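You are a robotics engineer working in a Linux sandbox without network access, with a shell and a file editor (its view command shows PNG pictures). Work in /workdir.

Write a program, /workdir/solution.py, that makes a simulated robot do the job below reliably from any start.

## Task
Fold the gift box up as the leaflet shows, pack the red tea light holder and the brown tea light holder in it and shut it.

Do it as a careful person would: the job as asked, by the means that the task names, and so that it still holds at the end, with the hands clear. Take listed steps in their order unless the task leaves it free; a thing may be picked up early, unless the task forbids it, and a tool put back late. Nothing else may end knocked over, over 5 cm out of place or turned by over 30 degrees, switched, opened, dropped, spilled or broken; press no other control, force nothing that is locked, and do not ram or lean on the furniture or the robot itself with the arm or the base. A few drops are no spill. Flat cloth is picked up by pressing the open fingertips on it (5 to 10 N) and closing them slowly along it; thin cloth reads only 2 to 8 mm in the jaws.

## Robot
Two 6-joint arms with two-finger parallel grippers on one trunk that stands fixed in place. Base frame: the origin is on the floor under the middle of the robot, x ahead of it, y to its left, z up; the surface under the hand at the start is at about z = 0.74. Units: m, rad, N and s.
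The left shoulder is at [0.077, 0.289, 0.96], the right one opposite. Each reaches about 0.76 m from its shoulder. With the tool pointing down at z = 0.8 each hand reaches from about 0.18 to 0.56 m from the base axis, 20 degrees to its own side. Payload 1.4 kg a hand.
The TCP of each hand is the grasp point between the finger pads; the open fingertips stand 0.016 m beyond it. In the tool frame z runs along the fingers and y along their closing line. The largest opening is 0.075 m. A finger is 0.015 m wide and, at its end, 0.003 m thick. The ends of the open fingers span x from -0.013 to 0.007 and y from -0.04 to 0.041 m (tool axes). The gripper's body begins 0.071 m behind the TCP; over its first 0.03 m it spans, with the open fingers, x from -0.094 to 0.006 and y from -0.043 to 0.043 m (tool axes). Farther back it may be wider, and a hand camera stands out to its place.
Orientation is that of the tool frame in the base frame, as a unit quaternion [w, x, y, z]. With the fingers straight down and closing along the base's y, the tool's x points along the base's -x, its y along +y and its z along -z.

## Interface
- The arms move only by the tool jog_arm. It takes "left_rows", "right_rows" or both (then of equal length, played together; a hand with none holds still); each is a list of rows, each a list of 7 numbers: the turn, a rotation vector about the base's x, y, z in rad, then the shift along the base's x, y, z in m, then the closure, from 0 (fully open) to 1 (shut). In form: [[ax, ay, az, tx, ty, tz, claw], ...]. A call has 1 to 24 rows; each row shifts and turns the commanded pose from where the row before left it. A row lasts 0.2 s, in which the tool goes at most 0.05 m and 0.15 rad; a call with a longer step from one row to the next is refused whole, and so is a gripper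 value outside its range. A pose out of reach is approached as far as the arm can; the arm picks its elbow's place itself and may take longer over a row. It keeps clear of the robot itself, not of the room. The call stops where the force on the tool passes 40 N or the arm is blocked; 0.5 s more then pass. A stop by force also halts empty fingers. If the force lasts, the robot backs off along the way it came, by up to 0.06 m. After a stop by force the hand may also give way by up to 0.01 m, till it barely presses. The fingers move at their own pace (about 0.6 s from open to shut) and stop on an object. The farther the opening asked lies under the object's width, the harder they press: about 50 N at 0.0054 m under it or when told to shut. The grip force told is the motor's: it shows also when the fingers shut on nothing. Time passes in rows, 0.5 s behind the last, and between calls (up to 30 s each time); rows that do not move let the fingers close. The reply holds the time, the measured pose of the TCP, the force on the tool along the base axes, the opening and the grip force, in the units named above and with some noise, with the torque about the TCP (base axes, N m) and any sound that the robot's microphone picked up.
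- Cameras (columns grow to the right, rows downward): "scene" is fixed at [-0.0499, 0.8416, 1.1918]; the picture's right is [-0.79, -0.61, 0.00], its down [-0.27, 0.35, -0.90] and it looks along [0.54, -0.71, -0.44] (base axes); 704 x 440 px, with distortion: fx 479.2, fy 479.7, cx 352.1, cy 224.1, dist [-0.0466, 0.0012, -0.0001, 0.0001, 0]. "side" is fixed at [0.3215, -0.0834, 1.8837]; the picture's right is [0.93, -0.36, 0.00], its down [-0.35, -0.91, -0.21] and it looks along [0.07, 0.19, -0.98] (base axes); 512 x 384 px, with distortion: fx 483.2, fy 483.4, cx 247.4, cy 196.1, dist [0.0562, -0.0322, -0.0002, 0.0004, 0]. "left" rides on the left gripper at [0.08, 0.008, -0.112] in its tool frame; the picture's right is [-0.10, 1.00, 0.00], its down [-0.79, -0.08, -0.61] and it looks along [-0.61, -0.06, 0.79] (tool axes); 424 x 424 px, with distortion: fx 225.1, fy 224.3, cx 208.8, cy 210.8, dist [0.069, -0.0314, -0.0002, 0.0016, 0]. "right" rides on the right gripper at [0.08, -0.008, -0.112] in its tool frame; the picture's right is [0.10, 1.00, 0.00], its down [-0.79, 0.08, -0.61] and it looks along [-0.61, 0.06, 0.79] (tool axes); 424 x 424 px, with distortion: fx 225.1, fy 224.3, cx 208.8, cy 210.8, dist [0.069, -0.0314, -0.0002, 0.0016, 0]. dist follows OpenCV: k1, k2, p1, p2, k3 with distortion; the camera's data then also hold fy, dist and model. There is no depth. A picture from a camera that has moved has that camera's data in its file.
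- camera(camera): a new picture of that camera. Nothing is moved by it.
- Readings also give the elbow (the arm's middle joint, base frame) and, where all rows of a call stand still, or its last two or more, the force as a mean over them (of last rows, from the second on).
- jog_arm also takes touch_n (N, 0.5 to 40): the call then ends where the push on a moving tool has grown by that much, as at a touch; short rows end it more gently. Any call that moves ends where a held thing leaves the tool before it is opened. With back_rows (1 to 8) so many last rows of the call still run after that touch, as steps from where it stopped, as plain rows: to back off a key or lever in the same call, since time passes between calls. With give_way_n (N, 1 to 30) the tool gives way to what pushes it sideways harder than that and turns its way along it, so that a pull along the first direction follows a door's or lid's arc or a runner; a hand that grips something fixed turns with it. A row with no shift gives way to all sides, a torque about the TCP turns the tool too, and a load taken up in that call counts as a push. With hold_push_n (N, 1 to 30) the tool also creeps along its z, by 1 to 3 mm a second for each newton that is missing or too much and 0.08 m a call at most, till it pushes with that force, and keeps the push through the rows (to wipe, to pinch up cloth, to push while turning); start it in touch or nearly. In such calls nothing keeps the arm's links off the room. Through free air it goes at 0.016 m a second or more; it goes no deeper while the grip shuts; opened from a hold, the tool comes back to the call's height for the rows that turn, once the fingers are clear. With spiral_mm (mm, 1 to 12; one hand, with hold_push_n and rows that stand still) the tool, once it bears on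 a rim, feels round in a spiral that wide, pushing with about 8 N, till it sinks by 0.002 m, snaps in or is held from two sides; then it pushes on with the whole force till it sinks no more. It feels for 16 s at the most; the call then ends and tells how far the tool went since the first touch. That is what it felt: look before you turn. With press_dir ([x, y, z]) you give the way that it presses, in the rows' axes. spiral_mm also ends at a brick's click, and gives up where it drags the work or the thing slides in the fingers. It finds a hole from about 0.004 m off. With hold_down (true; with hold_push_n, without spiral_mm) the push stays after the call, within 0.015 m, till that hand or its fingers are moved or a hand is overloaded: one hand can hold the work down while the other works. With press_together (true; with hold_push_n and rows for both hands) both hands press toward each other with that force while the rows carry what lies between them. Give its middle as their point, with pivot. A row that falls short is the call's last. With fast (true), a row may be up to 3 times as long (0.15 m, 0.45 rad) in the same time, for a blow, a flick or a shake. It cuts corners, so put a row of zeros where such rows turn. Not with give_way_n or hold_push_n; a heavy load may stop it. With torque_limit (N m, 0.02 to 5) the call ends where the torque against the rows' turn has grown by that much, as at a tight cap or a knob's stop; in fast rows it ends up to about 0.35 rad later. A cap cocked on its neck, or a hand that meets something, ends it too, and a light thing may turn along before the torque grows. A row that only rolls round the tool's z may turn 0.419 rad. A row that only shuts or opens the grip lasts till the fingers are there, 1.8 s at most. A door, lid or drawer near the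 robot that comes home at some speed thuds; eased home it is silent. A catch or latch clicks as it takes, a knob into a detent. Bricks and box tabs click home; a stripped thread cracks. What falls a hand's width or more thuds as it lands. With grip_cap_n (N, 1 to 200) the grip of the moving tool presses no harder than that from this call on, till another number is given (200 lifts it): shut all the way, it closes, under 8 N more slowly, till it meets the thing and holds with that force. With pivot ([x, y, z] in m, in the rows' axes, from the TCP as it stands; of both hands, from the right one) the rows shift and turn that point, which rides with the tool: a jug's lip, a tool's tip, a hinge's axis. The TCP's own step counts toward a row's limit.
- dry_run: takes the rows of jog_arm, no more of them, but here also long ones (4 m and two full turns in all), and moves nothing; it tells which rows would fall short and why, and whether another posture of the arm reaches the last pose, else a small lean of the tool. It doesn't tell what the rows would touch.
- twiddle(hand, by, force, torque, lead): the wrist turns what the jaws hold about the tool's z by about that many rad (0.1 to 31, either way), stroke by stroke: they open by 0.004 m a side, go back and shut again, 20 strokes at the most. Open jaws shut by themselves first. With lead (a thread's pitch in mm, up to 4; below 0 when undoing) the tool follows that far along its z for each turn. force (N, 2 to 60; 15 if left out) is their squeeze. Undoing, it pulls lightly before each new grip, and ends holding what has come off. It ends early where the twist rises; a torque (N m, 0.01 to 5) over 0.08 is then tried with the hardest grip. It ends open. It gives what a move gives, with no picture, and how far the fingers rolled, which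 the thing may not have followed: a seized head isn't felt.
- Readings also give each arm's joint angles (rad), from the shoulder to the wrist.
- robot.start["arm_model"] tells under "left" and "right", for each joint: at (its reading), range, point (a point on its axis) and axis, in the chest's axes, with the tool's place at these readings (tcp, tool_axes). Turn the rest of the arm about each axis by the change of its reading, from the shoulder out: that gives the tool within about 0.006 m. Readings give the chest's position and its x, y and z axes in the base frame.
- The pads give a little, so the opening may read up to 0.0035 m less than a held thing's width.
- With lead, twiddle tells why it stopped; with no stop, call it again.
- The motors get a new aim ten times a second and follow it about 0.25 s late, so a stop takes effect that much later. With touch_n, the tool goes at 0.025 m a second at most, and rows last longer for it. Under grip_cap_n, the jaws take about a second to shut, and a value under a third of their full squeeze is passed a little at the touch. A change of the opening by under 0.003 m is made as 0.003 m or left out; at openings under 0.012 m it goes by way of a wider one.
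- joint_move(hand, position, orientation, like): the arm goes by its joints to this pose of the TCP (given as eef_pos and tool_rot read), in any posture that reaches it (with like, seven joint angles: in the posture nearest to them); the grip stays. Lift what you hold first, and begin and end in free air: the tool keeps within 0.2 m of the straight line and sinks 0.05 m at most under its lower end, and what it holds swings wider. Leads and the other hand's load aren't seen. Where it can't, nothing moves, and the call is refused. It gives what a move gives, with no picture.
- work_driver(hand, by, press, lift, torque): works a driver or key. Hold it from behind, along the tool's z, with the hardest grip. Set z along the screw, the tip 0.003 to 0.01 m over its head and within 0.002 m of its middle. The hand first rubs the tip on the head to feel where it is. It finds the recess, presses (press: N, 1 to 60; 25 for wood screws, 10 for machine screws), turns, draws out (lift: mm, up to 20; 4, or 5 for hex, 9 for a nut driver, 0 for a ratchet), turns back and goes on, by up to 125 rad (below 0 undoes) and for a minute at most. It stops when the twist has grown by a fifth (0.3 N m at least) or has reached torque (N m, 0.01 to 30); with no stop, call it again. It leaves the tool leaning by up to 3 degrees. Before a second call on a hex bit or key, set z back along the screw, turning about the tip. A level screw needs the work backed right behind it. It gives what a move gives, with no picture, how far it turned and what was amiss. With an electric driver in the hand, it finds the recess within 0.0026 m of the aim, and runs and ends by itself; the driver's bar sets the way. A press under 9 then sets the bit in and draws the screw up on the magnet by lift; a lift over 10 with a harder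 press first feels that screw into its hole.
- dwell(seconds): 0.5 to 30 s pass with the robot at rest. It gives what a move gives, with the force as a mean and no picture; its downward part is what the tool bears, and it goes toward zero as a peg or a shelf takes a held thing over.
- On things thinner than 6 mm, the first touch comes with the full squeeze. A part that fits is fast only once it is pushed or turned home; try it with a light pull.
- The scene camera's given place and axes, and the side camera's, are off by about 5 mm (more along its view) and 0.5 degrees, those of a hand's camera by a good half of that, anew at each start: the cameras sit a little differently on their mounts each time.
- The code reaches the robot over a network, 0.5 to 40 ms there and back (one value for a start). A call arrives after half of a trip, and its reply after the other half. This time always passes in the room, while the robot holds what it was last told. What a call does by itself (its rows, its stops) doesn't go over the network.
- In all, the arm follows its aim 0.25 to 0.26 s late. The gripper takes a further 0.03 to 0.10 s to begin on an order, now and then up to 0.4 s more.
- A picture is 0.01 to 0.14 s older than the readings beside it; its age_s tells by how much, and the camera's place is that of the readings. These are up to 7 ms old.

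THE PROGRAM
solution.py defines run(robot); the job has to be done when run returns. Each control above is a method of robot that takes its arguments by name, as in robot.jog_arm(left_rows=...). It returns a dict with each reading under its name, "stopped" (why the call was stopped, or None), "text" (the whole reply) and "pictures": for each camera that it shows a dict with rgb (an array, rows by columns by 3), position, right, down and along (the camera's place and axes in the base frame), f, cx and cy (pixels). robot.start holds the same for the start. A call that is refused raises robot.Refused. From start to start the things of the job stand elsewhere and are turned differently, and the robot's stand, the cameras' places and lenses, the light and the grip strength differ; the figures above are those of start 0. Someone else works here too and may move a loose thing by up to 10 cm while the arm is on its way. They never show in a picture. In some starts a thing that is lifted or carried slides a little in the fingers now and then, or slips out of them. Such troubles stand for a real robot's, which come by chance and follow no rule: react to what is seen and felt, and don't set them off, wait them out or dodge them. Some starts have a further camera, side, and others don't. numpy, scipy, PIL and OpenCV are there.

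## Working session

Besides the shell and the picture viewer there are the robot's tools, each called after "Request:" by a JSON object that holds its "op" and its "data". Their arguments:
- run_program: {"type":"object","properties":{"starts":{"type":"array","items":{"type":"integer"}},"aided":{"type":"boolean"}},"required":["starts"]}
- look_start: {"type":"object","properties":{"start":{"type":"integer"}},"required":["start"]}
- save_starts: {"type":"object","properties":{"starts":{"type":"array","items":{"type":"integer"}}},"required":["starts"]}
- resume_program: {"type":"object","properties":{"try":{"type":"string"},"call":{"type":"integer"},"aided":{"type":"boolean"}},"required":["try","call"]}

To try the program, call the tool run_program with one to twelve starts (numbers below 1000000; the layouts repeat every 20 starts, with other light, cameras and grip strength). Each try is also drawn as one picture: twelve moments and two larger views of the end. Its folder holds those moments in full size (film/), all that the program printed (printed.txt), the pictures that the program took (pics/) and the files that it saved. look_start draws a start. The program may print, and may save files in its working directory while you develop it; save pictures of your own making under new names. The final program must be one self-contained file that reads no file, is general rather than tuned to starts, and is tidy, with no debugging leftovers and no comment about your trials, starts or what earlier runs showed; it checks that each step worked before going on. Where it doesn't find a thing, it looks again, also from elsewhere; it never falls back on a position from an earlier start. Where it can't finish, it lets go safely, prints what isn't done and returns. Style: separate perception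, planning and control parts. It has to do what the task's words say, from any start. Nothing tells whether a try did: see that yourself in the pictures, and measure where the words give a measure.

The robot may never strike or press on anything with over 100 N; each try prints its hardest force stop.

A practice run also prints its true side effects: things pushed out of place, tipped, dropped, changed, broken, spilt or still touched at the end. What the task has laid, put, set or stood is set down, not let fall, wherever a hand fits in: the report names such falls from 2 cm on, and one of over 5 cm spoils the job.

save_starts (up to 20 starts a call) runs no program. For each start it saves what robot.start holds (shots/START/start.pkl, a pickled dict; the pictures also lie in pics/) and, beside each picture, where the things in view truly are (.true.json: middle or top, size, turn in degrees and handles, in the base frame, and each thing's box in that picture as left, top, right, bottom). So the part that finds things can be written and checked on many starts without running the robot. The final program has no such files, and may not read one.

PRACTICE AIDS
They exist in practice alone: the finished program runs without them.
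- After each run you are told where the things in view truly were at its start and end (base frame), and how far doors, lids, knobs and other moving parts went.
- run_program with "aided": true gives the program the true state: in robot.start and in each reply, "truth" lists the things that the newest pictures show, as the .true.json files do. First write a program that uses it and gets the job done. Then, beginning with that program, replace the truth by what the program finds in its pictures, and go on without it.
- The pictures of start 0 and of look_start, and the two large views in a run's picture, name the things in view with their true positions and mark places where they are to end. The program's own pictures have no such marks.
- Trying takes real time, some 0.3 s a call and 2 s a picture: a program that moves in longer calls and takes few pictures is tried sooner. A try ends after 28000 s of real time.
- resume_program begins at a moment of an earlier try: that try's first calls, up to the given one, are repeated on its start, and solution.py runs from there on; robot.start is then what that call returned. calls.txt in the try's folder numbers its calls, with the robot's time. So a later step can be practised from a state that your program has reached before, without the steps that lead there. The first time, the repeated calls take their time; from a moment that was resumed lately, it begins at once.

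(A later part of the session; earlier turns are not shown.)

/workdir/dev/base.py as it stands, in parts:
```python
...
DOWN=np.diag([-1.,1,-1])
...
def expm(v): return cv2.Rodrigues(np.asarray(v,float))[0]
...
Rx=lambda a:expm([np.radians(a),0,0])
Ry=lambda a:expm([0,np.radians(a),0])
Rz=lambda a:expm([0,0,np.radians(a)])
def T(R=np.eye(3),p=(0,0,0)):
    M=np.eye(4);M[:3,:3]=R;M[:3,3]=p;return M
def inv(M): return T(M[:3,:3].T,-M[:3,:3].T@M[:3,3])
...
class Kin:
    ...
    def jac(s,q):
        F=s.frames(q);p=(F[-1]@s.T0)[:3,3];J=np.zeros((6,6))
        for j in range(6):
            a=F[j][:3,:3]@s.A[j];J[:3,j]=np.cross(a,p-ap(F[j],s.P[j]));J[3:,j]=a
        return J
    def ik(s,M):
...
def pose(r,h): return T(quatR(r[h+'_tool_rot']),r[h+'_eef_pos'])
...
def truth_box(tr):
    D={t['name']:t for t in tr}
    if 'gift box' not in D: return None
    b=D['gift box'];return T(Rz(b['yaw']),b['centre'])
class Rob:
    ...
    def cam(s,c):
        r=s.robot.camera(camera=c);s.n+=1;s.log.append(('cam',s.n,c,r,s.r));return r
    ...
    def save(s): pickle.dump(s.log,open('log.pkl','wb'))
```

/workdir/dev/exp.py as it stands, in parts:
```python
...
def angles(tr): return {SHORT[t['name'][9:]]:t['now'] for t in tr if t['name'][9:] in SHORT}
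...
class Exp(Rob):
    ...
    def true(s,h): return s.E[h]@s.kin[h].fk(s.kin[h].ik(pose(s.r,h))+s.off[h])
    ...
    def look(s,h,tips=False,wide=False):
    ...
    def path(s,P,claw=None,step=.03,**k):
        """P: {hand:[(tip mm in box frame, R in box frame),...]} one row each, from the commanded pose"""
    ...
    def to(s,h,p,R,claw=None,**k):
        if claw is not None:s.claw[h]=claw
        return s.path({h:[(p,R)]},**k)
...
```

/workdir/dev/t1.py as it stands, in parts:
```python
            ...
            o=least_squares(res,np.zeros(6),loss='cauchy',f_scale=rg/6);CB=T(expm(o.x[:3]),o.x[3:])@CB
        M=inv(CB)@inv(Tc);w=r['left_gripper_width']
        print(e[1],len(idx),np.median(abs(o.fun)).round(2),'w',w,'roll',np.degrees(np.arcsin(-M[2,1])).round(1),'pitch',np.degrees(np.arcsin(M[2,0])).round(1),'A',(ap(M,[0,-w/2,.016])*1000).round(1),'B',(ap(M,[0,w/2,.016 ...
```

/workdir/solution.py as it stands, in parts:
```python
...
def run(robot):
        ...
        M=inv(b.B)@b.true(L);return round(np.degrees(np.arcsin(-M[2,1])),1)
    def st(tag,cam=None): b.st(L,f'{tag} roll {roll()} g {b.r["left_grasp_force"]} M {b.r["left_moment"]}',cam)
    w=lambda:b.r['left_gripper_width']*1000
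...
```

```bash
cd /workdir; d=$(ls -d runs/* | tail -1); cat $d/out.txt; ls $d/pics | grep png | tr '\n' ' '
```

```text
look left 593 0.2 jump [ 2.  -4.8 -1.2]
mount left [-2.5982  0.6266  2.7278] 0.15199130560068852
look left 519 0.19 jump [-1.5  0.2  0.5]
look left 406 0.22 jump [-2.2 -0.7 -6.8]
look left 321 0.18 jump [-0.8 -0.4 -1.4]
down roll 2.9 g 0.1 M [-0.05, 0.0, 0.0] n 9 l [ 65.2 214.7   4.3] F [ 4.5 -1.1  1.3] w 66  ([0.368, 0.016, 0.741], 3.0, 0) 
press roll 2.1 g 0.1 M [-0.2, 0.23, -0.04] n 10 l [ 65.1 214.6   2.7] F [-1.  -1.5 16.6] w 66  ([0.368, 0.016, 0.742], 3.0, 0) 
look left 248 0.16 jump [-0.4  0.6 -0. ]
looked roll 2.0 g 0.1 M [-0.2, 0.23, -0.04] n 11 l [ 64.7 215.3   2.6] F [-1.  -1.5 16.6] w 66  ([0.368, 0.016, 0.742], 3.0, 0) 
squeeze roll 1.9 g 13.0 M [-0.25, 0.53, -0.01] n 13 l [ 66.1 215.2   2.5] F [ 4.1 -2.1 16.2] w 57  ([0.369, 0.016, 0.742], 3.0, 0) 
a0 roll 0.7 g 13.0 M [-0.14, 0.55, 0.05] n 15 l [ 66.1 215.5   2.7] F [ 0.5 -1.4 17. ] w 57 RW2 ([0.369, 0.016, 0.742], 3.0, 0) 
a-2 roll -1.6 g 11.7 M [-0.18, 0.59, 0.03] n 17 l [ 65.8 215.9   2.3] F [ 0.1 -1.8 18.1] w 57 RW5 ([0.369, 0.016, 0.742], 3.0, 0) 
a-4 roll -3.5 g 11.8 M [-0.25, 0.73, 0.05] n 19 l [ 65.8 215.9   2.3] F [ 2.1 -2.2 17.7] w 57 RW8 ([0.369, 0.016, 0.742], 3.0, 0) 
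a-7 roll -6.4 g 0.7 M [-0.28, 0.53, 0.02] n 21 l [ 63.2 216.3   1.8] F [-1.8 -1.5 18.1] w 52  ([0.369, 0.016, 0.742], 3.0, 0) 
a-10 roll -9.4 g 1.2 M [-0.19, 0.44, 0.0] n 23 l [ 63.9 216.7   1.2] F [-3.5 -2.1 18.6] w 46  ([0.37, 0.016, 0.742], 3.0, 0) 
a-15 roll -14.9 g 0.8 M [-0.19, 0.35, 0.0] n 25 l [ 65.  217.4   1. ] F [-8.5 -1.7 21.9] w 41  ([0.371, 0.017, 0.742], 3.0, 0) 
a-20 roll -20.8 g 0.1 M [-0.21, 0.62, -0.1] n 27 l [ 66.9 217.9   1.2] F [-6.4 -3.3 23.2] w 37  ([0.373, 0.017, 0.742], 3.0, 0) 
a-30 roll -36.6 g 0.2 M [-0.15, 0.19, 0.01] n 29 l [ 90.9 218.7   2.1] F [-5.4  0.6 12.8] w 32  ([0.396, 0.02, 0.742], 2.0, 0) 
a-40 roll -48.6 g 0.1 M [-0.08, 0.12, -0.03] n 31 l [ 95.2 216.8   4.4] F [-3.   0.3 12.2] w 28  ([0.4, 0.02, 0.742], 2.0, 0) 
a-48 roll -57.0 g 0.0 M [0.02, -0.01, -0.08] n 33 l [ 96.1 216.4   7. ] F [0.9 1.2 7.8] w 24  ([0.4, 0.02, 0.742], 2.0, 0) 
b-40 roll -47.4 g 37.7 M [-0.01, -0.15, -0.01] n 35 l [ 91.4 213.8  -2.8] F [-0.5  1.5  6. ] w 0  ([0.4, 0.019, 0.742], 2.0, 0) 
b-30 roll -39.4 g 37.5 M [-0.13, -0.21, -0.09] n 37 l [ 99.7 215.4   3.9] F [-4.5  1.  10.2] w 0  ([0.4, 0.019, 0.742], 2.0, 0) 
b-20 roll -28.8 g 37.8 M [-0.13, -0.23, 0.02] n 39 l [100.4 215.1   2.2] F [-4.6 -0.1 12.5] w 0  ([0.4, 0.019, 0.742], 2.0, 0) 
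b-10 roll -18.1 g 37.6 M [-0.05, -0.19, 0.03] n 41 l [101.  214.3   1.9] F [-3.9  1.  12.9] w 0  ([0.4, 0.019, 0.742], 2.0, 0) 
b0 roll -7.9 g 37.4 M [-0.14, -0.17, 0.03] n 43 l [101.7 213.8   2.1] F [-5.2  0.8 12.6] w 0  ([0.4, 0.019, 0.742], 2.0, 0) 
b0 roll -8.0 g 38.0 M [-0.13, -0.23, -0.02] n 45 l [102.2 213.6   2.3] F [-2.5  0.6 13.2] w 0  ([0.4, 0.019, 0.742], 2.0, 0) 
b-15 roll -22.6 g 37.6 M [-0.04, -0.04, 0.1] n 47 l [101.3 214.9   2.3] F [ 0.5 -1.6 12. ] w 0  ([0.4, 0.019, 0.742], 2.0, 0) 
b-30 roll -38.5 g 37.7 M [0.09, -0.02, -0.04] n 49 l [ 99.4 214.1   3.7] F [-0.6 -0.7 10.4] w 0  ([0.4, 0.019, 0.742], 2.0, 0) 
b-45 roll -54.2 g 37.4 M [0.02, -0.18, 0.04] n 51 l [ 98.5 213.3   7.8] F [2.4 1.9 6.5] w 0  ([0.4, 0.019, 0.742], 2.0, 0) 
b-55 roll -64.6 g 37.6 M [-0.02, -0.06, -0.05] n 53 l [ 93.8 211.7  10.3] F [2.4 0.6 7.5] w 0  ([0.4, 0.019, 0.742], 2.0, 0) 
b-25 roll -34.1 g 38.3 M [-0.12, -0.16, 0.0] n 55 l [100.  211.9   3. ] F [-5.  -0.9 12.6] w 0  ([0.4, 0.02, 0.742], 2.0, 0) 
b0 roll -7.8 g 37.8 M [-0.07, -0.22, 0.07] n 57 l [101.1 210.6   2.2] F [-2.4 -0.4 13.6] w 0  ([0.4, 0.02, 0.742], 2.0, 0) 
ease roll -2.0 g 37.5 M [0.04, -0.1, -0.03] n 58 l [ 76.  214.6   2.8] F [ 3.3 -1.9 -0.3] w 0  ([0.393, 0.02, 0.742], 4.0, 0) 
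open roll -0.4 g 0.1 M [0.05, -0.05, -0.03] n 59 l [ 66.1 217.3   4.2] F [ 3.  -2.5 -2.9] w 75  ([0.39, 0.02, 0.742], 5.0, 0) 
up roll 0.2 g 0.1 M [0.02, -0.1, 0.0] n 61 l [ 64.4 219.2  77.6] F [-0.5 -1.1 -4.1] w 75  ([0.39, 0.02, 0.742], 5.0, 0) 
10s roll 0.2 g 0.1 M [0.02, -0.1, 0.0] n 64 l [ 64.4 219.2  77.6] F [-0.5 -1.1 -4.1] w 75  ([0.39, 0.02, 0.742], 5.0, 0) 
40s roll 0.2 g 0.1 M [0.02, -0.1, 0.0] n 66 l [ 64.4 219.2  77.6] F [-0.5 -1.1 -4.1] w 75  ([0.39, 0.02, 0.742], 5.0, 0) 
000_left.png 000_right.png 000_scene.png 000_side.png 002_left.png 004_left.png 007_left.png 009_left.png 013_left.png 015_left.png 017_left.png 019_left.png 021_left.png 024_left.png 026_left.png 028_left.png 030_left.png 032_left.png 035_left.png 037_left.png 039_left.png 041_left.png 043_left.png 046_left.png 048_left.png 050_left.png 052_left.png 054_left.png 057_left.png 059_left.png 061_left.png 063_left.png 068_left.png 069_scene.png 072_left.png 075_left.png 
```

```bash
cd /workdir; python3 - <<'EOF'
import cv2,numpy as np
d='runs/016_start15/pics/'
ims=[]
for n in ['013','015','017','019','021','024']:
    im=cv2.imread(d+n+'_left.png')[150:215,225:290]
    im=np.clip((im/255.)**.6*255,0,255).astype('uint8')
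    im=cv2.resize(im,None,fx=7,fy=7,interpolation=cv2.INTER_CUBIC);cv2.putText(im,n,(5,20),0,.7,(0,255,255),2);ims.append(im)
cv2.imwrite('view/a.png',np.vstack([np.hstack(ims[:3]),np.hstack(ims[3:])]))
import pickle,sys
sys.path.insert(0,'dev')
from exp import *
for e in pickle.load(open('runs/016_start15/log.pkl','rb')):
    if e[0]=='jog' and 8<e[1]<24:
        r=e[3];print(e[1],r['clock'],r['left_gripper_width'],r['left_grasp_force'],angles(r['truth']).get('RW'),r['text'][:300] if e[1] in(12,20) else '')
EOF
```

```text
9 9.6 0.066 0.1 0.0 
10 12.0 0.0656 0.1 0.1 
12 13.5 0.0569 13.0 0.3 clock: 13.5
left_eef_pos: [0.4544, 0.2362, 0.758]
left_tool_rot: [-0.057, 0.717, 0.695, -0.009]
left_wrist_force: [4.2, -1.9, 16.2]
left_moment: [-0.25, 0.53, -0.01]
left_gripper_width: 0.0569
left_grasp_force: 13.0
left_joint angles: [0.284, 0.867, 0.0, 1.517, 0.866, 1.611, -1.316]
left_elbow: [0.2
14 14.2 0.0568 13.0 2.1 
16 15.0 0.0566 11.7 5.4 
18 15.8 0.0566 11.8 8.0 
20 17.1 0.052 0.7 0.4 clock: 17.1
left_eef_pos: [0.4504, 0.2363, 0.7609]
left_tool_rot: [-0.011, 0.719, 0.694, 0.048]
left_wrist_force: [-1.7, -1.6, 18.1]
left_moment: [-0.28, 0.53, 0.02]
left_gripper_width: 0.052
left_grasp_force: 0.7
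left_joint angles: [0.309, 0.749, 0.0, 1.735, 0.634, 1.665, -1.299]
left_elbow: [0.249
22 18.4 0.0464 1.2 0.4 
```

View /workdir/view/a.png

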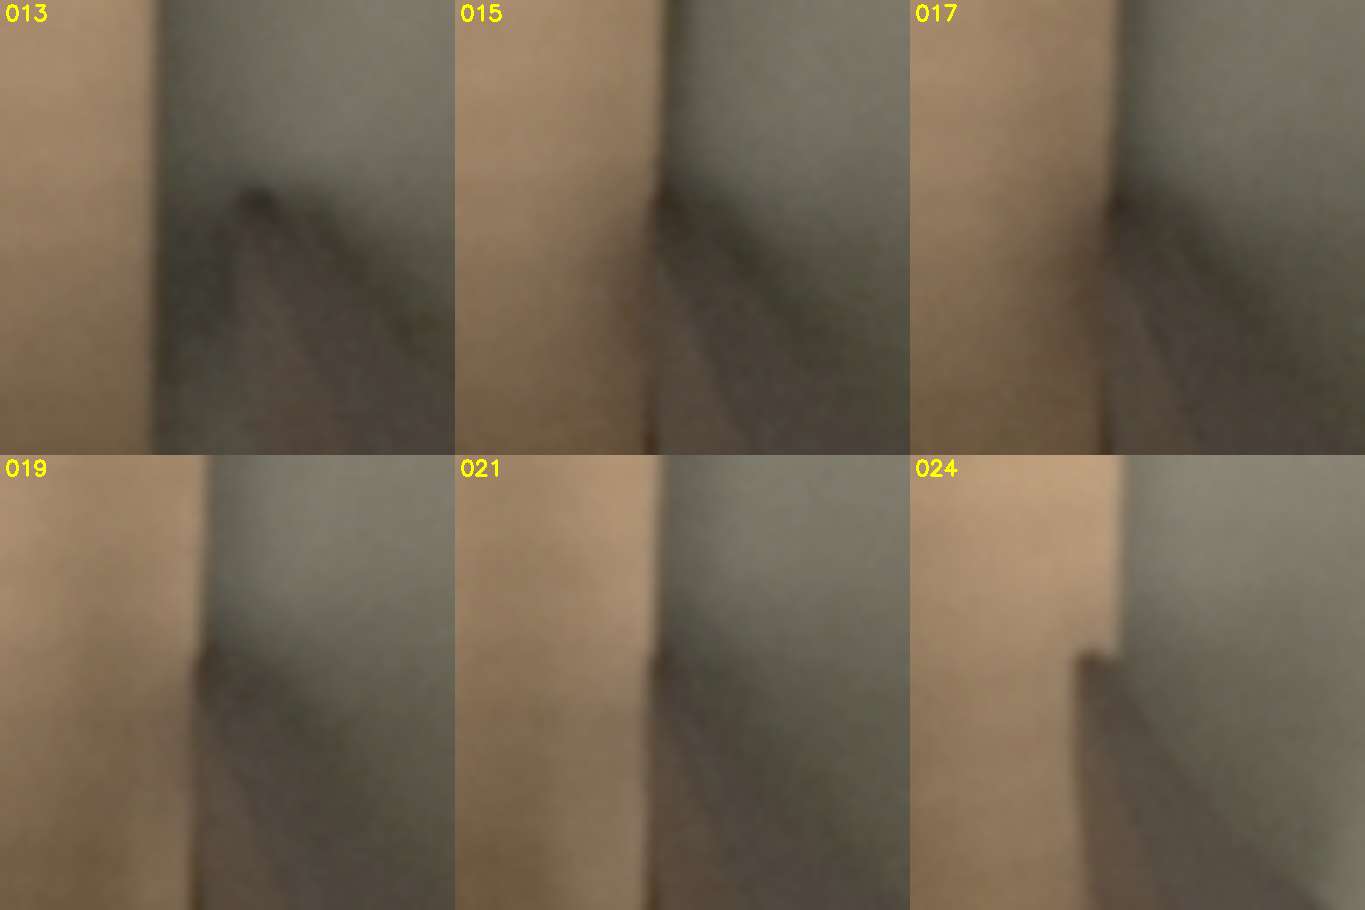

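```bash
cd /workdir; cat > solution.py <<'EOF'
import sys; sys.path.insert(0,'/workdir/dev')
from exp import *
def run(robot):
    b=Exp(robot);L,R='left','right'
    b.to(L,(-40,230,170),DOWN);b.look(L,wide=True);b.to(L,(-40,230,100),DOWN);b.look(L,tips=True)
    R0=Rz(-90)@DOWN;y=20
    def W(w,s=1): b.pt[L]=np.array([0,s*w/2000,.016])
    def roll():
        M=inv(b.B)@b.true(L);return round(np.degrees(np.arcsin(-M[2,1])),1)
    def st(tag,cam=None): b.st(L,f'{tag} roll {roll()} g {b.r["left_grasp_force"]} M {b.r["left_moment"]}',cam)
    w=lambda:b.r['left_gripper_width']*1000
    C=lambda w:float(np.clip(1-w/75,0,1))
    for cap,xb,z,pitch in((6,66,-32,0),(20,66,-45,0),(12,78,-32,0),(12,66,-32,15),(12,66,-32,-15)):
        b.B=truth_box(b.cam('side')['truth'])
        R1=Rx(pitch)@R0;w0=122.5-xb
        W(w0+9,-1);b.to(L,(xb-1,215,70),R1,claw=C(w0+9));b.look(L,wide=True)
        y=215;Rl=Ry(3)@R1
        b.to(L,(xb-1,y,25),Rl);b.look(L);b.to(L,(xb-1,y,0),Rl,step=.005)
        b.to(L,(xb-1,y,z),Ry(2.6)@R1,step=.004);b.look(L);st(f'== cap {cap} xb {xb} pitch {pitch}')
        W(w0,-1);b.to(L,(xb,y,z),Ry(2.2)@R1,claw=C(w0-4),grip_cap_n=cap,step=.001);st('squeeze')
        for a in np.r_[np.arange(0,-10,-1.5),np.arange(-12,-31,-3)]:
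            W(w(),-1);b.to(L,(xb,y,z),Ry(a)@R1,claw=C(w()-4),step=.004);st(f'a{a}')
            if b.r['left_grasp_force']<2.5 and a<-1:break
        W(w()+6,-1);b.to(L,(xb,y,z),Ry(a)@R1,claw=C(w()+6),step=.004);b.to(L,(xb,y,40),Ry(a)@R1,step=.006);st('end','left')
        if b.A['RW']>4:break
    b.save()
EOF
```

```text
(no output)
```

Request:
{"op": "run_program", "data": {"starts": [15], "aided": true}}

```text
start 15: the program ran to its end; ended at 90 s after 88 calls; force stops 0; side effects: none; picture: runs/017_start15/film.png
truly, at the start (base frame, m): gift box middle [0.368, 0.016, 0.741], turned 3.0 degrees; tea light holder middle [0.296, -0.259, 0.749], turned -158.0 degrees; gift box inside top [0.368, 0.017, 0.743], turned 3.0 degrees; tea light holder middle [0.489, -0.215, 0.749], turned 74.0 degrees; gift box left side middle [0.257, 0.009, 0.741], turned to 0.0 degrees (shut 90.0, open 0.0); gift box inner wall middle [0.377, -0.144, 0.741], turned to 0.0 degrees (shut 90.0, open 0.0); maple band middle [0.325, -0.393, 0.746], turned -90.0 degrees; gift box left back ear middle [0.252, 0.114, 0.741], turned to 0.0 degrees (shut 90.0, open 0.0); mill head middle [0.435, -0.393, 0.759], turned -90.0 degrees; gift box wall top middle [0.376, -0.117, 0.741], turned to -0.0 degrees (shut 90.0, open 0.0); gift box left front ear middle [0.264, -0.098, 0.741], turned to -0.0 degrees (shut 90.0, open 0.0); gift box back wall middle [0.362, 0.121, 0.741], turned to -0.0 degrees (shut 90.0, open 0.0); gift box front wall middle [0.374, -0.09, 0.741], turned to -0.0 degrees (shut 90.0, open 0.0); gift box left lid wing middle [0.256, 0.219, 0.741], turned to 0.0 degrees (shut 90.0, open 0.0); mill collar middle [0.355, -0.488, 0.748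], turned -90.0 degrees; gift box right front ear middle [0.484, -0.085, 0.741], turned to -0.0 degrees (shut 90.0, open 0.0)
truly, at the end (base frame, m): gift box middle [0.374, 0.017, 0.742], turned 3.0 degrees; tea light holder middle [0.296, -0.259, 0.749], turned -158.0 degrees; gift box inside top [0.374, 0.018, 0.743], turned 3.0 degrees; tea light holder middle [0.489, -0.215, 0.749], turned 74.0 degrees; gift box right lid wing middle [0.465, 0.23, 0.742], turned to 1.0 degrees (shut 90.0, open 0.0); gift box lid middle [0.365, 0.223, 0.741], turned to 0.1 degrees (shut 90.0, open 0.0); gift box right back ear middle [0.48, 0.127, 0.742], turned to 0.0 degrees (shut 90.0, open 0.0); gift box lid flap middle [0.36, 0.319, 0.742], turned to 0.3 degrees (shut 90.0, open 0.0); gift box back wall middle [0.369, 0.122, 0.742], turned to -0.1 degrees (shut 90.0, open 0.0); gift box left lid wing middle [0.264, 0.221, 0.742], turned to 0.4 degrees (shut 90.0, open 0.0); pyramid post middle [0.39, 0.442, 0.8], turned -90.0 degrees; gift box right side middle [0.485, 0.022, 0.742], turned to 0.1 degrees (shut 90.0, open 0.0); gift box left back ear middle [0.259, 0.117, 0.742], turned to -0.0 degrees (shut 90.0, open 0.0); gift box inner wall middle [0.381, -0.143, 0.742], turned to -0.0 degrees (shut 90.0, open 0.0); maple band middle [0.325, -0.393, 0.746], turned -90.0 degrees; gift box leaflet middle [0.632, 0.07, 0.887], turned -89.0 degrees
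truly, parts that move: gift box left side turns from 90 (shut) to 0 (open) degrees: 0 at the start, 0 to 0 on the way, 0 at the end; gift box inner wall turns from 90 (shut) to 0 (open) degrees: 0 at the start, 0 to 0 on the way, -0 at the end; gift box left back ear turns from 90 (shut) to 0 (open) degrees: 0 at the start, 0 to 0 on the way, -0 at the end; gift box wall top turns from 90 (shut) to 0 (open) degrees: -0 at the start, -0 to -0 on the way, -0 at the end; gift box left front ear turns from 90 (shut) to 0 (open) degrees: -0 at the start, -0 to -0 on the way, -0 at the end; gift box back wall turns from 90 (shut) to 0 (open) degrees: -0 at the start, -0.1 to -0 on the way, -0.1 at the end; gift box front wall turns from 90 (shut) to 0 (open) degrees: -0 at the start, -0 to -0 on the way, -0 at the end; gift box left lid wing turns from 90 (shut) to 0 (open) degrees: 0 at the start, 0 to 0.4 on the way, 0.4 at the end
```

```bash
cd /workdir; d=$(ls -d runs/* | tail -1); grep -v ^look $d/out.txt | sed 's/(\[.*//'
```

```text
mount left [-2.5537  0.9158  2.7633] 0.19662334557213512
== cap 6 xb 66 pitch 0 roll 2.3 g 0.1 M [-0.28, -0.51, -0.15] n 12 l [ 65.8 214.3   2.8] F [-7.1 -0.1 16.8] w 65  
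squeeze roll 2.2 g 7.3 M [-0.16, 0.45, 0.04] n 13 l [ 69.  214.3   2.6] F [ 1.4 -1.6 15.1] w 55  
a0.0 roll -0.3 g 6.7 M [-0.2, 0.65, 0.04] n 14 l [ 69.5 214.6   2.5] F [ 2.1 -2.9 17.7] w 55 RW4 
a-1.5 roll -1.7 g 6.5 M [-0.24, 0.61, 0.06] n 15 l [ 69.2 214.6   2.3] F [ 1.3 -1.  17.5] w 55 RW6 
a-3.0 roll -3.2 g 6.8 M [-0.21, 0.69, -0.01] n 16 l [ 69.1 214.3   2.3] F [ 3.8 -2.6 16.1] w 55 RW8 
a-4.5 roll -4.4 g 5.8 M [-0.23, 0.58, 0.02] n 17 l [ 69.  214.9   2. ] F [ 0.4 -2.  18.1] w 55 RW9 
a-6.0 roll -5.9 g 1.0 M [-0.23, 0.5, 0.01] n 18 l [ 66.6 215.    1.8] F [-2.8 -1.7 18. ] w 50 RW1 
end roll -5.7 g 0.0 M [0.06, -0.09, 0.03] n 21 l [ 65.  216.9  36.8] F [ 0.3 -0.3 -0.6] w 56 RW1 
== cap 20 xb 66 pitch 0 roll 2.0 g 0.1 M [-0.36, -0.11, -0.09] n 29 l [ 67.  215.4   2.2] F [-6.7  0.2 22.3] w 65 RW1 
squeeze roll 1.9 g 13.0 M [-0.27, 0.67, 0.07] n 30 l [ 69.4 215.5   2.3] F [ 0.5 -2.2 21.5] w 54 RW1 
a0.0 roll -0.6 g 9.4 M [-0.35, 0.67, -0.01] n 31 l [ 70.9 215.8   2.1] F [ 2.  -2.1 22.8] w 52 RW5 
a-1.5 roll -2.0 g 9.7 M [-0.31, 0.68, -0.01] n 32 l [ 72.5 215.9   2. ] F [ 0.1 -1.  22.5] w 50 RW6 
a-3.0 roll -4.0 g 11.7 M [-0.43, 0.69, 0.04] n 33 l [ 74.  216.1   1.8] F [-1.8 -1.6 24.1] w 48 RW9 
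a-4.5 roll -5.9 g 10.8 M [-0.34, 0.65, -0.01] n 34 l [ 76.1 216.2   1.7] F [-1.6 -1.6 24.1] w 46 RW11 
a-6.0 roll -8.3 g 9.1 M [-0.31, 0.79, -0.12] n 35 l [ 77.9 216.3   1.7] F [-0.1 -1.4 24.2] w 44 RW13 
a-7.5 roll -10.0 g 9.7 M [-0.43, 0.64, 0.0] n 36 l [ 79.8 216.7   1.6] F [-2.9 -0.7 24.8] w 41 RW14 
a-9.0 roll -11.7 g 0.0 M [-0.37, 0.47, -0.04] n 37 l [ 81.5 216.8   1.3] F [-4.7 -0.5 24.6] w 37  
end roll -8.6 g 0.1 M [0.02, -0.07, 0.0] n 40 l [ 64.8 217.   38.2] F [-1.   0.5 -1.4] w 44  
== cap 12 xb 78 pitch 0 roll 2.9 g 0.0 M [-0.25, -0.38, -0.11] n 48 l [ 75.5 216.    2.7] F [-2.8 -1.1 14.8] w 53  
squeeze roll 2.0 g 7.0 M [-0.2, 0.39, 0.15] n 49 l [ 80.7 214.6   2.8] F [ 5.2 -2.7 13.1] w 42 RW2 
a0.0 roll -0.4 g 7.4 M [-0.16, 0.4, -0.04] n 50 l [ 82.4 216.1   2.3] F [-0.6 -0.5 14.7] w 40 RW4 
a-1.5 roll -2.2 g 7.2 M [-0.23, 0.45, -0.07] n 51 l [ 83.3 215.    2.2] F [ 5.7 -1.6 14.9] w 39 RW6 
a-3.0 roll -4.0 g 0.3 M [-0.24, 0.32, -0.06] n 52 l [ 84.7 216.4   2.1] F [-1.8 -0.6 15.7] w 35  
end roll -2.8 g 0.0 M [0.1, -0.06, 0.0] n 55 l [ 75.1 217.2  35.9] F [-0.5 -0.5 -1.5] w 41  
== cap 12 xb 66 pitch 15 roll 2.3 g 0.1 M [-0.26, -0.35, -0.13] n 63 l [ 63.8 214.7   4.2] F [-5.8  0.7 13.7] w 65  
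squeeze roll 1.6 g 5.9 M [-0.18, 0.44, 0.07] n 64 l [ 69.5 215.5   4.3] F [ 5.  -5.8 11.8] w 54 RW1 
a0.0 roll -1.1 g 5.9 M [-0.2, 0.47, 0.07] n 65 l [ 71.3 216.1   3.7] F [-1.8  0.6 13.6] w 50 RW5 
a-1.5 roll -2.9 g 6.8 M [-0.18, 0.48, 0.03] n 66 l [ 74.3 216.2   4.3] F [ 5.5 -3.1 11. ] w 47 RW8 
a-3.0 roll -4.7 g 6.4 M [-0.23, 0.41, 0.07] n 67 l [ 76.6 216.7   3.5] F [ 0.8 -2.9 12.9] w 44 RW8 
a-4.5 roll -6.7 g 0.0 M [-0.13, 0.37, 0.01] n 68 l [ 78.  217.1   3.5] F [ 1.1 -3.3 14.1] w 42  
end roll -4.1 g 0.0 M [0.06, -0.07, -0.05] n 71 l [ 62.8 216.2  37.7] F [-0.7 -0.1 -1.6] w 48  
== cap 12 xb 66 pitch -15 roll 2.9 g 0.0 M [-0.04, -0.71, -0.09] n 79 l [ 64.3 215.    4.5] F [-8.3  1.5 18.5] w 65  
squeeze roll 2.2 g 4.0 M [-0.15, 0.2, -0.07] n 80 l [ 69.3 214.1   3.8] F [-0.3  0.3 16.8] w 55  
a0.0 roll -0.1 g 9.2 M [-0.14, 0.58, -0.14] n 81 l [ 70.8 214.2   3.5] F [ 2.9  0.2 18.5] w 52 RW4 
a-1.5 roll -1.7 g 8.1 M [-0.17, 0.59, -0.09] n 82 l [ 71.7 214.3   3.5] F [ 0.4  1.1 18.8] w 52 RW6 
a-3.0 roll -3.3 g 8.2 M [-0.14, 0.69, -0.18] n 83 l [ 71.2 214.3   3.5] F [ 2.6  1.  19. ] w 52 RW8 
a-4.5 roll -4.5 g 7.2 M [-0.08, 0.48, -0.07] n 84 l [ 70.9 214.8   3.2] F [-1.9  1.3 20.1] w 52 RW8 
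a-6.0 roll -6.1 g 0.8 M [-0.12, 0.49, -0.05] n 85 l [ 69.3 214.5   2.6] F [-2.7  0.2 21.3] w 49 RW1 
end roll -5.4 g 0.2 M [-0.03, -0.01, -0.02] n 88 l [ 62.4 215.8  36.1] F [ 4.6 -0.3 -3.1] w 55 RW1 
```

```bash
cd /workdir
cat > solution.py <<'EOF'
import sys; sys.path.insert(0,'/workdir/dev')
from exp import *
def run(robot):
    b=Exp(robot);L,R='left','right'
    b.to(L,(-40,230,170),DOWN);b.look(L,wide=True);b.to(L,(-40,230,100),DOWN);b.look(L,tips=True)
    R0=Rx(-18)@Rz(-90)@DOWN
    def W(w,s=1): b.pt[L]=np.array([0,s*w/2000,.016])
    def roll():
        M=inv(b.B)@b.true(L);return round(np.degrees(np.arcsin(-M[2,1])),1)
    def st(tag,cam=None): b.st(L,f'{tag} roll {roll()} g {b.r["left_grasp_force"]} M {b.r["left_moment"]}',cam)
    w=lambda:b.r['left_gripper_width']*1000
    C=lambda w:float(np.clip(1-w/75,0,1))
    W(75);b.to(L,(0,80,80),R0);b.look(L,wide=True)
    b.to(L,(10,60,20),R0);b.to(L,(10,60,-5),R0,step=.005);st('p');b.to(L,(-25,60,-5),R0,step=.003);st('drag');b.to(L,(-10,60,-5),R0,step=.005);b.to(L,(-10,60,20),R0,step=.005)
    b.B=truth_box(b.cam('side')['truth']);y=40
    W(62);b.to(L,(-78,80,80),R0,claw=C(62));b.look(L,wide=True)
    Rl=Ry(-12)@R0
    b.to(L,(-78,y,30),Rl);b.look(L);st('')
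    b.to(L,(-78,y,0),Rl,step=.005);st('down')
    z=-30
    b.to(L,(-78,y,z),Rl,step=.004);st('press')
    W(54);b.to(L,(-81,y,z),Rl,claw=C(50),grip_cap_n=9,step=.001);st('squeeze','left')
    for a in(-6,0,6,12,20,30,40):
        W(w());b.to(L,(-82,y,z),Ry(a)@R0,claw=C(w()-5),step=.004);st(f'a{a}','left' if a in(0,20,40) else None)
    for a in(33,26,19,12,5,0,0):
        W(w());b.to(L,(-84,y,z),Ry(a)@R0,claw=C(w()-14),step=.004);st(f'b{a}','left' if a in(19,0) else None)
    def free():
        W(0);b.to(L,(-86,y,3),R0,step=.004);b.to(L,(-86,y,5),R0,claw=0,step=.004);st('open','left');robot.dwell(seconds=10);b.n+=1;st('10s','left')
        b.to(L,(-86,y,5),R0,claw=1,grip_cap_n=40);b.to(L,(-86,y,-10),R0,step=.004);st('pinch')
    free()
    for a in(10,20):
        b.to(L,(-86,y,-10),Ry(a)@R0,step=.004);st(f'c{a}')
    free()
    for a in(20,30,40):
        b.to(L,(-86,y,-10),Ry(a)@R0,step=.004);st(f'c{a}')
    free()
    b.to(L,(-86,y,-10),Ry(40)@R0,step=.004);st('c40');robot.dwell(seconds=20);b.n+=1
    free()
    b.to(L,(-86,y,5),R0,claw=0,step=.004)
    b.to(L,(-86,y,80),R0,step=.01);st('up','side');b.cam('scene')
    b.save()
EOF
```

```text
(no output)
```

Request:
{"op": "run_program", "data": {"starts": [15], "aided": true}}

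```text
start 15: the program ran to its end; ended at 144 s after 79 calls; force stops 0; side effects: none; picture: runs/018_start15/film.png
truly, at the start (base frame, m): gift box middle [0.368, 0.016, 0.741], turned 3.0 degrees; tea light holder middle [0.296, -0.259, 0.749], turned -158.0 degrees; gift box inside top [0.368, 0.017, 0.743], turned 3.0 degrees; tea light holder middle [0.489, -0.215, 0.749], turned 74.0 degrees; gift box left side middle [0.257, 0.009, 0.741], turned to 0.0 degrees (shut 90.0, open 0.0); gift box inner wall middle [0.377, -0.144, 0.741], turned to 0.0 degrees (shut 90.0, open 0.0); maple band middle [0.325, -0.393, 0.746], turned -90.0 degrees; gift box left back ear middle [0.252, 0.114, 0.741], turned to 0.0 degrees (shut 90.0, open 0.0); mill head middle [0.435, -0.393, 0.759], turned -90.0 degrees; gift box wall top middle [0.376, -0.117, 0.741], turned to -0.0 degrees (shut 90.0, open 0.0); gift box left front ear middle [0.264, -0.098, 0.741], turned to -0.0 degrees (shut 90.0, open 0.0); gift box back wall middle [0.362, 0.121, 0.741], turned to -0.0 degrees (shut 90.0, open 0.0); gift box front wall middle [0.374, -0.09, 0.741], turned to -0.0 degrees (shut 90.0, open 0.0); gift box left lid wing middle [0.256, 0.219, 0.741], turned to 0.0 degrees (shut 90.0, open 0.0); mill collar middle [0.355, -0.488, 0.748], turned -90.0 degrees; gift box right front ear middle [0.484, -0.085, 0.741], turned to -0.0 degrees (shut 90.0, open 0.0)
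truly, at the end (base frame, m): gift box middle [0.358, 0.002, 0.741], turned 4.0 degrees; tea light holder middle [0.296, -0.259, 0.749], turned -158.0 degrees; gift box inside top [0.358, 0.004, 0.743], turned 4.0 degrees; tea light holder middle [0.489, -0.215, 0.749], turned 74.0 degrees; gift box left back ear middle [0.24, 0.099, 0.742], turned to 0.8 degrees (shut 90.0, open 0.0); gift box left side middle [0.248, -0.006, 0.742], turned to 0.0 degrees (shut 90.0, open 0.0); gift box back wall middle [0.35, 0.108, 0.742], turned to 0.0 degrees (shut 90.0, open 0.0); gift box left lid wing middle [0.243, 0.204, 0.742], turned to 0.0 degrees (shut 90.0, open 0.0); gift box left front ear middle [0.255, -0.113, 0.742], turned to 0.0 degrees (shut 90.0, open 0.0); gift box lid middle [0.343, 0.208, 0.742], turned to -0.0 degrees (shut 90.0, open 0.0); gift box front wall middle [0.366, -0.103, 0.742], turned to 0.0 degrees (shut 90.0, open 0.0); gift box right back ear middle [0.461, 0.115, 0.742], turned to 0.0 degrees (shut 90.0, open 0.0); gift box right side middle [0.468, 0.01, 0.742], turned to 0.0 degrees (shut 90.0, open 0.0); gift box wall top middle [0.368, -0.13, 0.742], turned to 0.0 degrees (shut 90.0, open 0.0); gift box inner wall middle [0.369, -0.157, 0.742], turned to -0.0 degrees (shut 90.0, open 0.0); maple band middle [0.325, -0.393, 0.746], turned -90.0 degrees
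truly, parts that move: gift box left side turns from 90 (shut) to 0 (open) degrees: 0 at the start, 0 to 0.3 on the way, 0 at the end; gift box inner wall turns from 90 (shut) to 0 (open) degrees: 0 at the start, 0 to 0 on the way, -0 at the end; gift box left back ear turns from 90 (shut) to 0 (open) degrees: 0 at the start, 0 to 0.9 on the way, 0.8 at the end; gift box wall top turns from 90 (shut) to 0 (open) degrees: -0 at the start, -0 to -0 on the way, 0 at the end; gift box left front ear turns from 90 (shut) to 0 (open) degrees: -0 at the start, -0 to -0 on the way, 0 at the end; gift box back wall turns from 90 (shut) to 0 (open) degrees: -0 at the start, -0 to 0.3 on the way, 0 at the end; gift box front wall turns from 90 (shut) to 0 (open) degrees: -0 at the start, -0 to 0.2 on the way, 0 at the end; gift box left lid wing turns from 90 (shut) to 0 (open) degrees: 0 at the start, 0 to 0 on the way, 0 at the end
```

```bash
cd /workdir; d=$(ls -d runs/* | tail -1); grep -v ^look $d/out.txt
```

```text
mount left [-2.5098  0.6161  2.6203] 0.23869687565851905
p roll -0.4 g 0.0 M [0.01, 0.08, -0.11] n 8 l [12.2 61.5  7.7] F [-0.7  1.1  9.3] w 75  ([0.368, 0.016, 0.741], 3.0, 0) 
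drag roll -5.0 g 0.1 M [-0.04, 0.3, -0.11] n 9 l [ 3.8 56.5 13.6] F [4.7 1.9 8.4] w 75  ([0.363, 0.009, 0.741], 4.0, 0) 
 roll -11.7 g 0.1 M [-0.04, 0.05, -0.06] n 16 l [-77.6  40.1  28.8] F [ 2.7 -2.8 -0.5] w 62  ([0.362, 0.009, 0.741], 4.0, 0) 
down roll -11.8 g 0.1 M [-0.07, 0.06, -0.03] n 17 l [-77.2  38.6   5. ] F [-0.8  3.3  3.5] w 62  ([0.362, 0.009, 0.741], 4.0, 0) 
press roll -15.0 g 1.9 M [-0.21, -0.76, -0.01] n 18 l [-69.5  35.3   0.7] F [-10.8   8.1  32.2] w 62  ([0.37, 0.005, 0.741], 4.0, 0) 
squeeze roll -15.1 g 9.8 M [-0.27, -0.41, -0.08] n 20 l [-73.6  35.2  -0.2] F [-10.8   8.9  32.6] w 62  ([0.37, 0.004, 0.741], 4.0, 0) 
a-6 roll -11.4 g 5.8 M [-0.16, -1.15, 0.09] n 21 l [-68.5  33.3   3.4] F [-11.4   6.1  28.8] w 61 LB1 ([0.37, 0.004, 0.741], 4.0, 0) 
a0 roll -4.1 g 7.3 M [-0.1, -1.2, -0.06] n 23 l [-68.8  32.9   3.2] F [-8.8  5.9 28.8] w 60 LB1 ([0.37, 0.004, 0.741], 4.0, 0) 
a6 roll 3.2 g 0.0 M [0.03, -0.78, 0.1] n 24 l [-67.   32.2   3.6] F [-4.8  4.5 26. ] w 55 LB1 ([0.37, 0.004, 0.741], 4.0, 0) 
a12 roll 9.6 g 0.0 M [-0.03, -0.76, 0.18] n 25 l [-69.   30.6   4. ] F [-5.5  4.7 23.4] w 51 LB1 ([0.37, 0.004, 0.741], 4.0, 0) 
a20 roll 18.9 g 0.1 M [0.01, -0.55, 0.08] n 27 l [-69.1  29.6   4.9] F [-0.6  4.  20.1] w 47 LB1 ([0.37, 0.004, 0.741], 4.0, 0) 
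a30 roll 29.8 g 0.1 M [-0.11, -0.51, 0.01] n 28 l [-69.4  28.8   6.1] F [-1.4  4.1 17.1] w 43 LB1 ([0.37, 0.004, 0.741], 4.0, 0) 
a40 roll 40.0 g 0.1 M [-0.07, -0.35, 0.07] n 30 l [-69.3  28.    7.4] F [ 0.2  2.5 15.5] w 40 LB1 ([0.369, 0.004, 0.741], 4.0, 0) 
b33 roll 32.8 g 0.0 M [-0.12, -0.22, 0.01] n 31 l [-68.2  27.9   3.8] F [ 4.5  2.6 14.8] w 25 LB1 ([0.367, 0.003, 0.741], 4.0, 0) 
b26 roll 26.6 g 0.0 M [-0.24, -0.1, -0.05] n 32 l [-71.5  28.    3.7] F [ 3.4  4.9 16.6] w 12 LB1 ([0.364, 0.003, 0.741], 4.0, 0) 
b19 roll 19.8 g 6.5 M [-0.13, -0.01, -0.05] n 34 l [-73.7  27.7   3.9] F [ 4.7  1.9 18.5] w 0 LB1 ([0.362, 0.002, 0.741], 4.0, 0) 
b12 roll 13.9 g 6.5 M [-0.14, 0.07, -0.1] n 35 l [-79.1  28.1   5. ] F [ 2.3  2.2 21.3] w 0 LB1 ([0.362, 0.002, 0.741], 4.0, 0) 
b5 roll 6.6 g 6.5 M [-0.15, 0.11, -0.05] n 36 l [-79.   28.5   4.4] F [-0.3  4.3 24.5] w 0 LB1 ([0.362, 0.002, 0.741], 4.0, 0) 
b0 roll 1.0 g 6.3 M [-0.12, 0.1, -0.09] n 38 l [-79.1  28.9   4.2] F [-2.5  4.3 27.9] w 0 LB1 ([0.362, 0.002, 0.741], 4.0, 0) 
b0 roll 1.0 g 6.5 M [-0.14, 0.12, -0.07] n 40 l [-79.1  29.    4.2] F [-2.4  6.  28.1] w 0 LB1 ([0.362, 0.002, 0.741], 4.0, 0) 
open roll 0.7 g 0.0 M [-0.02, 0.06, 0.01] n 43 l [-86.8  39.2   5.5] F [-0.1 -1.1  0.6] w 75 LB1 ([0.37, 0.004, 0.741], 4.0, 0) 
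10s roll 0.7 g 0.0 M [-0.02, 0.06, 0.01] n 45 l [-86.8  39.2   5.5] F [-0.1 -1.1  0.6] w 75 LB1 ([0.37, 0.004, 0.741], 4.0, 0) 
pinch roll 0.2 g 13.3 M [-0.04, -0.03, 0.05] n 47 l [-84.4  41.4   4.4] F [-2.   2.2 12.2] w 0 LB1 ([0.369, 0.004, 0.741], 4.0, 0) 
c10 roll 10.1 g 13.7 M [0.11, -0.04, -0.05] n 48 l [-84.7  40.5   5. ] F [ 1.8 -0.9  8.3] w 0 LB1 ([0.369, 0.004, 0.741], 4.0, 0) 
c20 roll 20.5 g 13.5 M [-0.07, -0.03, 0.09] n 49 l [-85.6  38.6   5.7] F [-4.2  4.3  8.2] w 0 LB1 ([0.369, 0.004, 0.741], 4.0, 0) 
open roll 0.2 g 0.1 M [0.04, 0.02, -0.03] n 52 l [-85.   41.    5.1] F [-0.3 -0.7  0.2] w 75 LB1 ([0.369, 0.004, 0.741], 4.0, 0) 
10s roll 0.2 g 0.1 M [0.04, 0.02, -0.03] n 54 l [-85.   41.    5.1] F [-0.3 -0.7  0.2] w 75 LB1 ([0.369, 0.004, 0.741], 4.0, 0) 
pinch roll 0.0 g 4.7 M [-0.14, -0.02, -0.1] n 56 l [-85.3  40.6   4.1] F [-3.2  7.1 12.3] w 0 LB1 ([0.368, 0.004, 0.741], 4.0, 0) 
c20 roll 20.5 g 5.2 M [-0.04, -0.02, 0.04] n 57 l [-84.7  38.7   6.2] F [-3.   3.4  8.5] w 0 LB1 ([0.368, 0.004, 0.741], 4.0, 0) 
c30 roll 30.6 g 5.5 M [-0.01, -0.06, -0.02] n 58 l [-84.1  38.    7.4] F [-0.1  1.9  7. ] w 0 LB1 ([0.368, 0.004, 0.741], 4.0, 0) 
c40 roll 40.8 g 4.2 M [-0.04, -0.09, 0.01] n 59 l [-84.   37.7   9.1] F [-3.3  1.7  7. ] w 0 LB1 ([0.367, 0.004, 0.741], 4.0, 0) 
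open roll 0.0 g 0.1 M [0.01, 0.01, -0.01] n 62 l [-84.1  40.7   5.1] F [ 1.  -0.9 -0.3] w 75 LB1 ([0.367, 0.004, 0.741], 4.0, 0) 
10s roll 0.0 g 0.1 M [0.01, 0.01, -0.01] n 64 l [-84.1  40.7   5.1] F [ 1.  -0.9 -0.3] w 75 LB1 ([0.367, 0.004, 0.741], 4.0, 0) 
pinch roll -0.1 g 9.4 M [-0.04, 0.04, -0.08] n 66 l [-84.6  40.6   4.3] F [-1.9  3.8 14.9] w 0 LB1 ([0.367, 0.004, 0.741], 4.0, 0) 
c40 roll 40.9 g 10.0 M [-0.07, -0.03, 0.03] n 67 l [-83.8  37.4   8.7] F [-1.4  2.6  7.6] w 0 LB1 ([0.366, 0.004, 0.741], 4.0, 0) 
open roll -0.2 g 0.0 M [-0.08, -0.02, -0.03] n 71 l [-84.6  41.1   5.1] F [2.  0.5 0.2] w 75 LB1 ([0.366, 0.004, 0.741], 4.0, 0) 
10s roll -0.2 g 0.0 M [-0.08, -0.02, -0.03] n 73 l [-84.6  41.1   5.1] F [2.  0.5 0.2] w 75 LB1 ([0.366, 0.004, 0.741], 4.0, 0) 
pinch roll -0.1 g 9.4 M [-0.07, -0.03, -0.09] n 75 l [-85.2  40.8   4.5] F [-1.7  3.4 12.6] w 0 LB1 ([0.366, 0.004, 0.741], 4.0, 0) 
up roll 0.1 g 0.0 M [-0.05, -0.08, -0.01] n 78 l [-85.1  44.   76.1] F [ 0.1 -0.2 -1.9] w 75 LB1 ([0.358, 0.002, 0.741], 4.0, 0) 
```

```bash
cd /workdir; cat > dev/stiff.py <<'EOF'
import sys; sys.path.insert(0,'/workdir/dev')
from base import *
st=pickle.load(open('shots/15/start.pkl','rb'));h='left';K=Kin(pickle.load(open('shots/0/start.pkl','rb')),h)
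X=[];Y=[];Q=[]
for d in ['013','014','016','017','018']:
    log=pickle.load(open(f'runs/{d}_start15/log.pkl','rb'));C=pose(st,h)
    for e in log:
        if e[0]!='jog' or h+'_rows' not in e[2]: continue
        for row in e[2][h+'_rows']: C=T(expm(row[:3])@C[:3,:3],C[:3,3]+row[3:6])
        r=e[3];q=K.ik(pose(r,h));qc=K.ik(C)
        W=np.r_[r[h+'_wrist_force'],r[h+'_moment']]
        X.append(qc-q);Y.append(-K.jac(q).T@W);Q.append(q)
X=np.array(X);Y=np.array(Y)
for j in range(6):
    A=np.c_[X[:,j],np.ones(len(X))];c=np.linalg.lstsq(A,Y[:,j],rcond=None)[0]
    print(j,c,'res',(Y[:,j]-A@c).std().round(3),'range',Y[:,j].min().round(2),Y[:,j].max().round(2))
W=open('runs/018_start15/out.txt').read()
np.savez('/tmp/st.npz',X=X,Y=Y)
free=abs(Y[:,2])<1.5
print(np.degrees(X[free]).std(0),np.degrees(X[free]).mean(0))
for i in range(0,40): print(np.degrees(X[i]).round(2),Y[i].round(2))
EOF
python3 dev/stiff.py
```

```text
0 [63.1056 -0.1756] res 0.375 range -2.13 1.9
1 [79.5561 -0.2011] res 0.8 range -1.34 8.72
2 [81.2653  0.197 ] res 1.027 range -2.76 4.7
3 [ 8.2017 -0.0433] res 0.789 range -2.45 1.54
4 [ 9.4515 -0.0611] res 0.171 range -1.01 0.7
5 [ 8.6571 -0.0231] res 0.144 range -0.5 0.48
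[0.4905 1.7761 0.559  2.4404 1.7727 0.5826] [ 0.0004  1.6794  0.2497 -1.0905 -0.5945  0.0692]
[-0.03 -0.08  0.46 -0.24  0.09 -0.  ] [-0.17  0.51  1.6   0.95  0.09 -0.14]
[ 0.31  0.42  0.16 -0.21  0.19  0.06] [-0.08 -0.18 -1.26 -0.95  0.07 -0.08]
[ 0.33  0.32  0.07 -0.31  0.14  0.04] [ 0.02  0.09  1.33  1.02 -0.07  0.17]
[ 0.37  0.61 -0.31 -0.34  0.36  0.46] [ 0.17 -1.1  -2.76 -1.82  0.04 -0.14]
[ 0.36  0.71  0.   -0.83  0.5   0.85] [ 0.4   0.65 -0.29 -0.52 -0.26  0.03]
[-0.02  3.38  0.5  -4.16 -0.74  0.27] [-0.81  3.83  0.24 -1.59 -0.35 -0.23]
[-0.37  2.92  1.   -4.43 -1.74 -0.03] [-0.68  4.06  0.88 -1.14 -0.51 -0.09]
[-0.2   3.04  0.8  -3.47 -2.21  0.04] [-0.04  3.55  1.62 -0.49 -0.41  0.  ]
[ 0.3   2.85  0.94 -2.33 -2.28 -0.06] [ 0.38  2.83 -0.37 -1.84 -0.33 -0.27]
[-0.02  3.09  0.39 -2.78  0.06 -0.18] [-0.24  2.64  0.13 -1.41  0.03 -0.24]
[-0.33  2.96  0.49 -4.03  1.65 -0.9 ] [-0.27  2.68  0.05 -1.65  0.26 -0.26]
[-0.09  3.18 -0.11 -3.4   2.1  -1.03] [-1.04  1.91 -1.13 -2.45  0.57 -0.5 ]
[-0.16  3.11 -0.17 -3.41  2.09 -1.06] [-0.78  1.71 -0.97 -2.28  0.5  -0.46]
[-0.12  3.45 -0.68 -2.81  2.12 -1.26] [-0.17  2.81  0.52 -1.47  0.39 -0.29]
[ 0.29  2.07  1.41 -4.67  3.45 -0.7 ] [0.58 4.   3.13 0.62 0.29 0.15]
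[ 0.08  2.27  1.47 -5.02  3.07 -0.7 ] [0.1  4.38 4.05 1.21 0.42 0.14]
[ 0.1   2.72  1.18 -4.93  2.38 -0.91] [-0.02  4.18  2.23 -0.41  0.07 -0.  ]
[-0.36  3.03  1.19 -5.31  1.47 -0.78] [-0.69  5.    3.46  0.3   0.11  0.01]
[-0.31  0.28  0.64 -2.01  1.47 -0.72] [-0.28  1.7   1.71  0.52  0.1  -0.01]
[-0.32  0.81 -0.14 -1.04  0.8  -0.76] [-0.85  0.9   0.65  0.08  0.33 -0.11]
[ 0.48 -0.51 -0.03  0.06  0.87  0.86] [ 0.11 -0.42 -0.23  0.1   0.04  0.06]
[-0.03 -0.06  0.11  0.01 -0.25 -0.35] [-0.05  0.34  0.95  0.49  0.06 -0.1 ]
[ 0.42  0.56 -0.1  -0.01  0.34  0.13] [-0.01  0.61  1.81  1.08  0.12 -0.12]
[ 0.21  0.66 -0.45  0.07 -0.03 -0.06] [ 0.19 -0.49 -0.78 -0.43  0.03 -0.11]
[ 0.31  0.25 -0.01 -0.62 -0.1   0.36] [ 0.27 -1.06 -2.27 -1.47 -0.04 -0.14]
[ 0.25  1.87  0.37 -2.05 -0.08  0.22] [-0.09  2.48  0.88 -0.51 -0.18 -0.02]
[ 0.86  1.67  1.32 -1.   -2.5   1.23] [ 1.2   2.96  3.46  1.36 -0.64  0.48]
[ 0.16 -0.32 -0.34  0.77 -0.63  0.44] [ 0.01 -0.09  0.32  0.35 -0.09  0.07]
[ 0.1  -0.47  0.18  0.14  0.4   0.35] [ 0.2  -0.14  0.78  0.68  0.03  0.17]
[-0.19  0.75 -0.27 -0.12  0.23 -0.11] [ 0.07  0.28 -1.44 -1.27 -0.07 -0.13]
[-0.99  4.15  0.36 -4.37 -1.43 -0.75] [-1.67  4.78  0.9  -1.34 -0.47 -0.19]
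[-1.12  3.57  1.   -4.63 -2.57 -0.65] [-1.25  4.95  1.69 -0.79 -0.69 -0.1 ]
[-1.6   3.63  0.54 -3.91 -3.25 -0.91] [-1.96  4.55  1.33 -0.83 -0.54 -0.22]
[-1.27  3.62  0.93 -4.44 -2.36 -0.65] [-2.08  5.05  2.99  0.08 -0.25 -0.06]
[-1.08  3.8   0.75 -4.23 -1.82 -0.51] [-1.53  4.43  1.23 -1.09 -0.19 -0.22]
[-1.15  3.99  0.32 -3.63 -1.89 -0.56] [-1.82  4.33  0.48 -1.67 -0.04 -0.31]
[-1.13  3.81  0.71 -4.   -1.74 -0.54] [-1.19  4.43  1.02 -1.33 -0.29 -0.13]
[-0.75  3.56  1.24 -4.5  -0.9  -0.4 ] [-1.55  4.46  1.43 -1.12  0.03 -0.15]
[-0.6   3.77  0.89 -4.   -0.43 -0.37] [-1.    4.46  2.01 -0.68  0.04 -0.09]
[-0.49  3.43  1.04 -4.37  0.67 -0.84] [-0.61  5.08  3.4   0.18  0.17  0.09]
```

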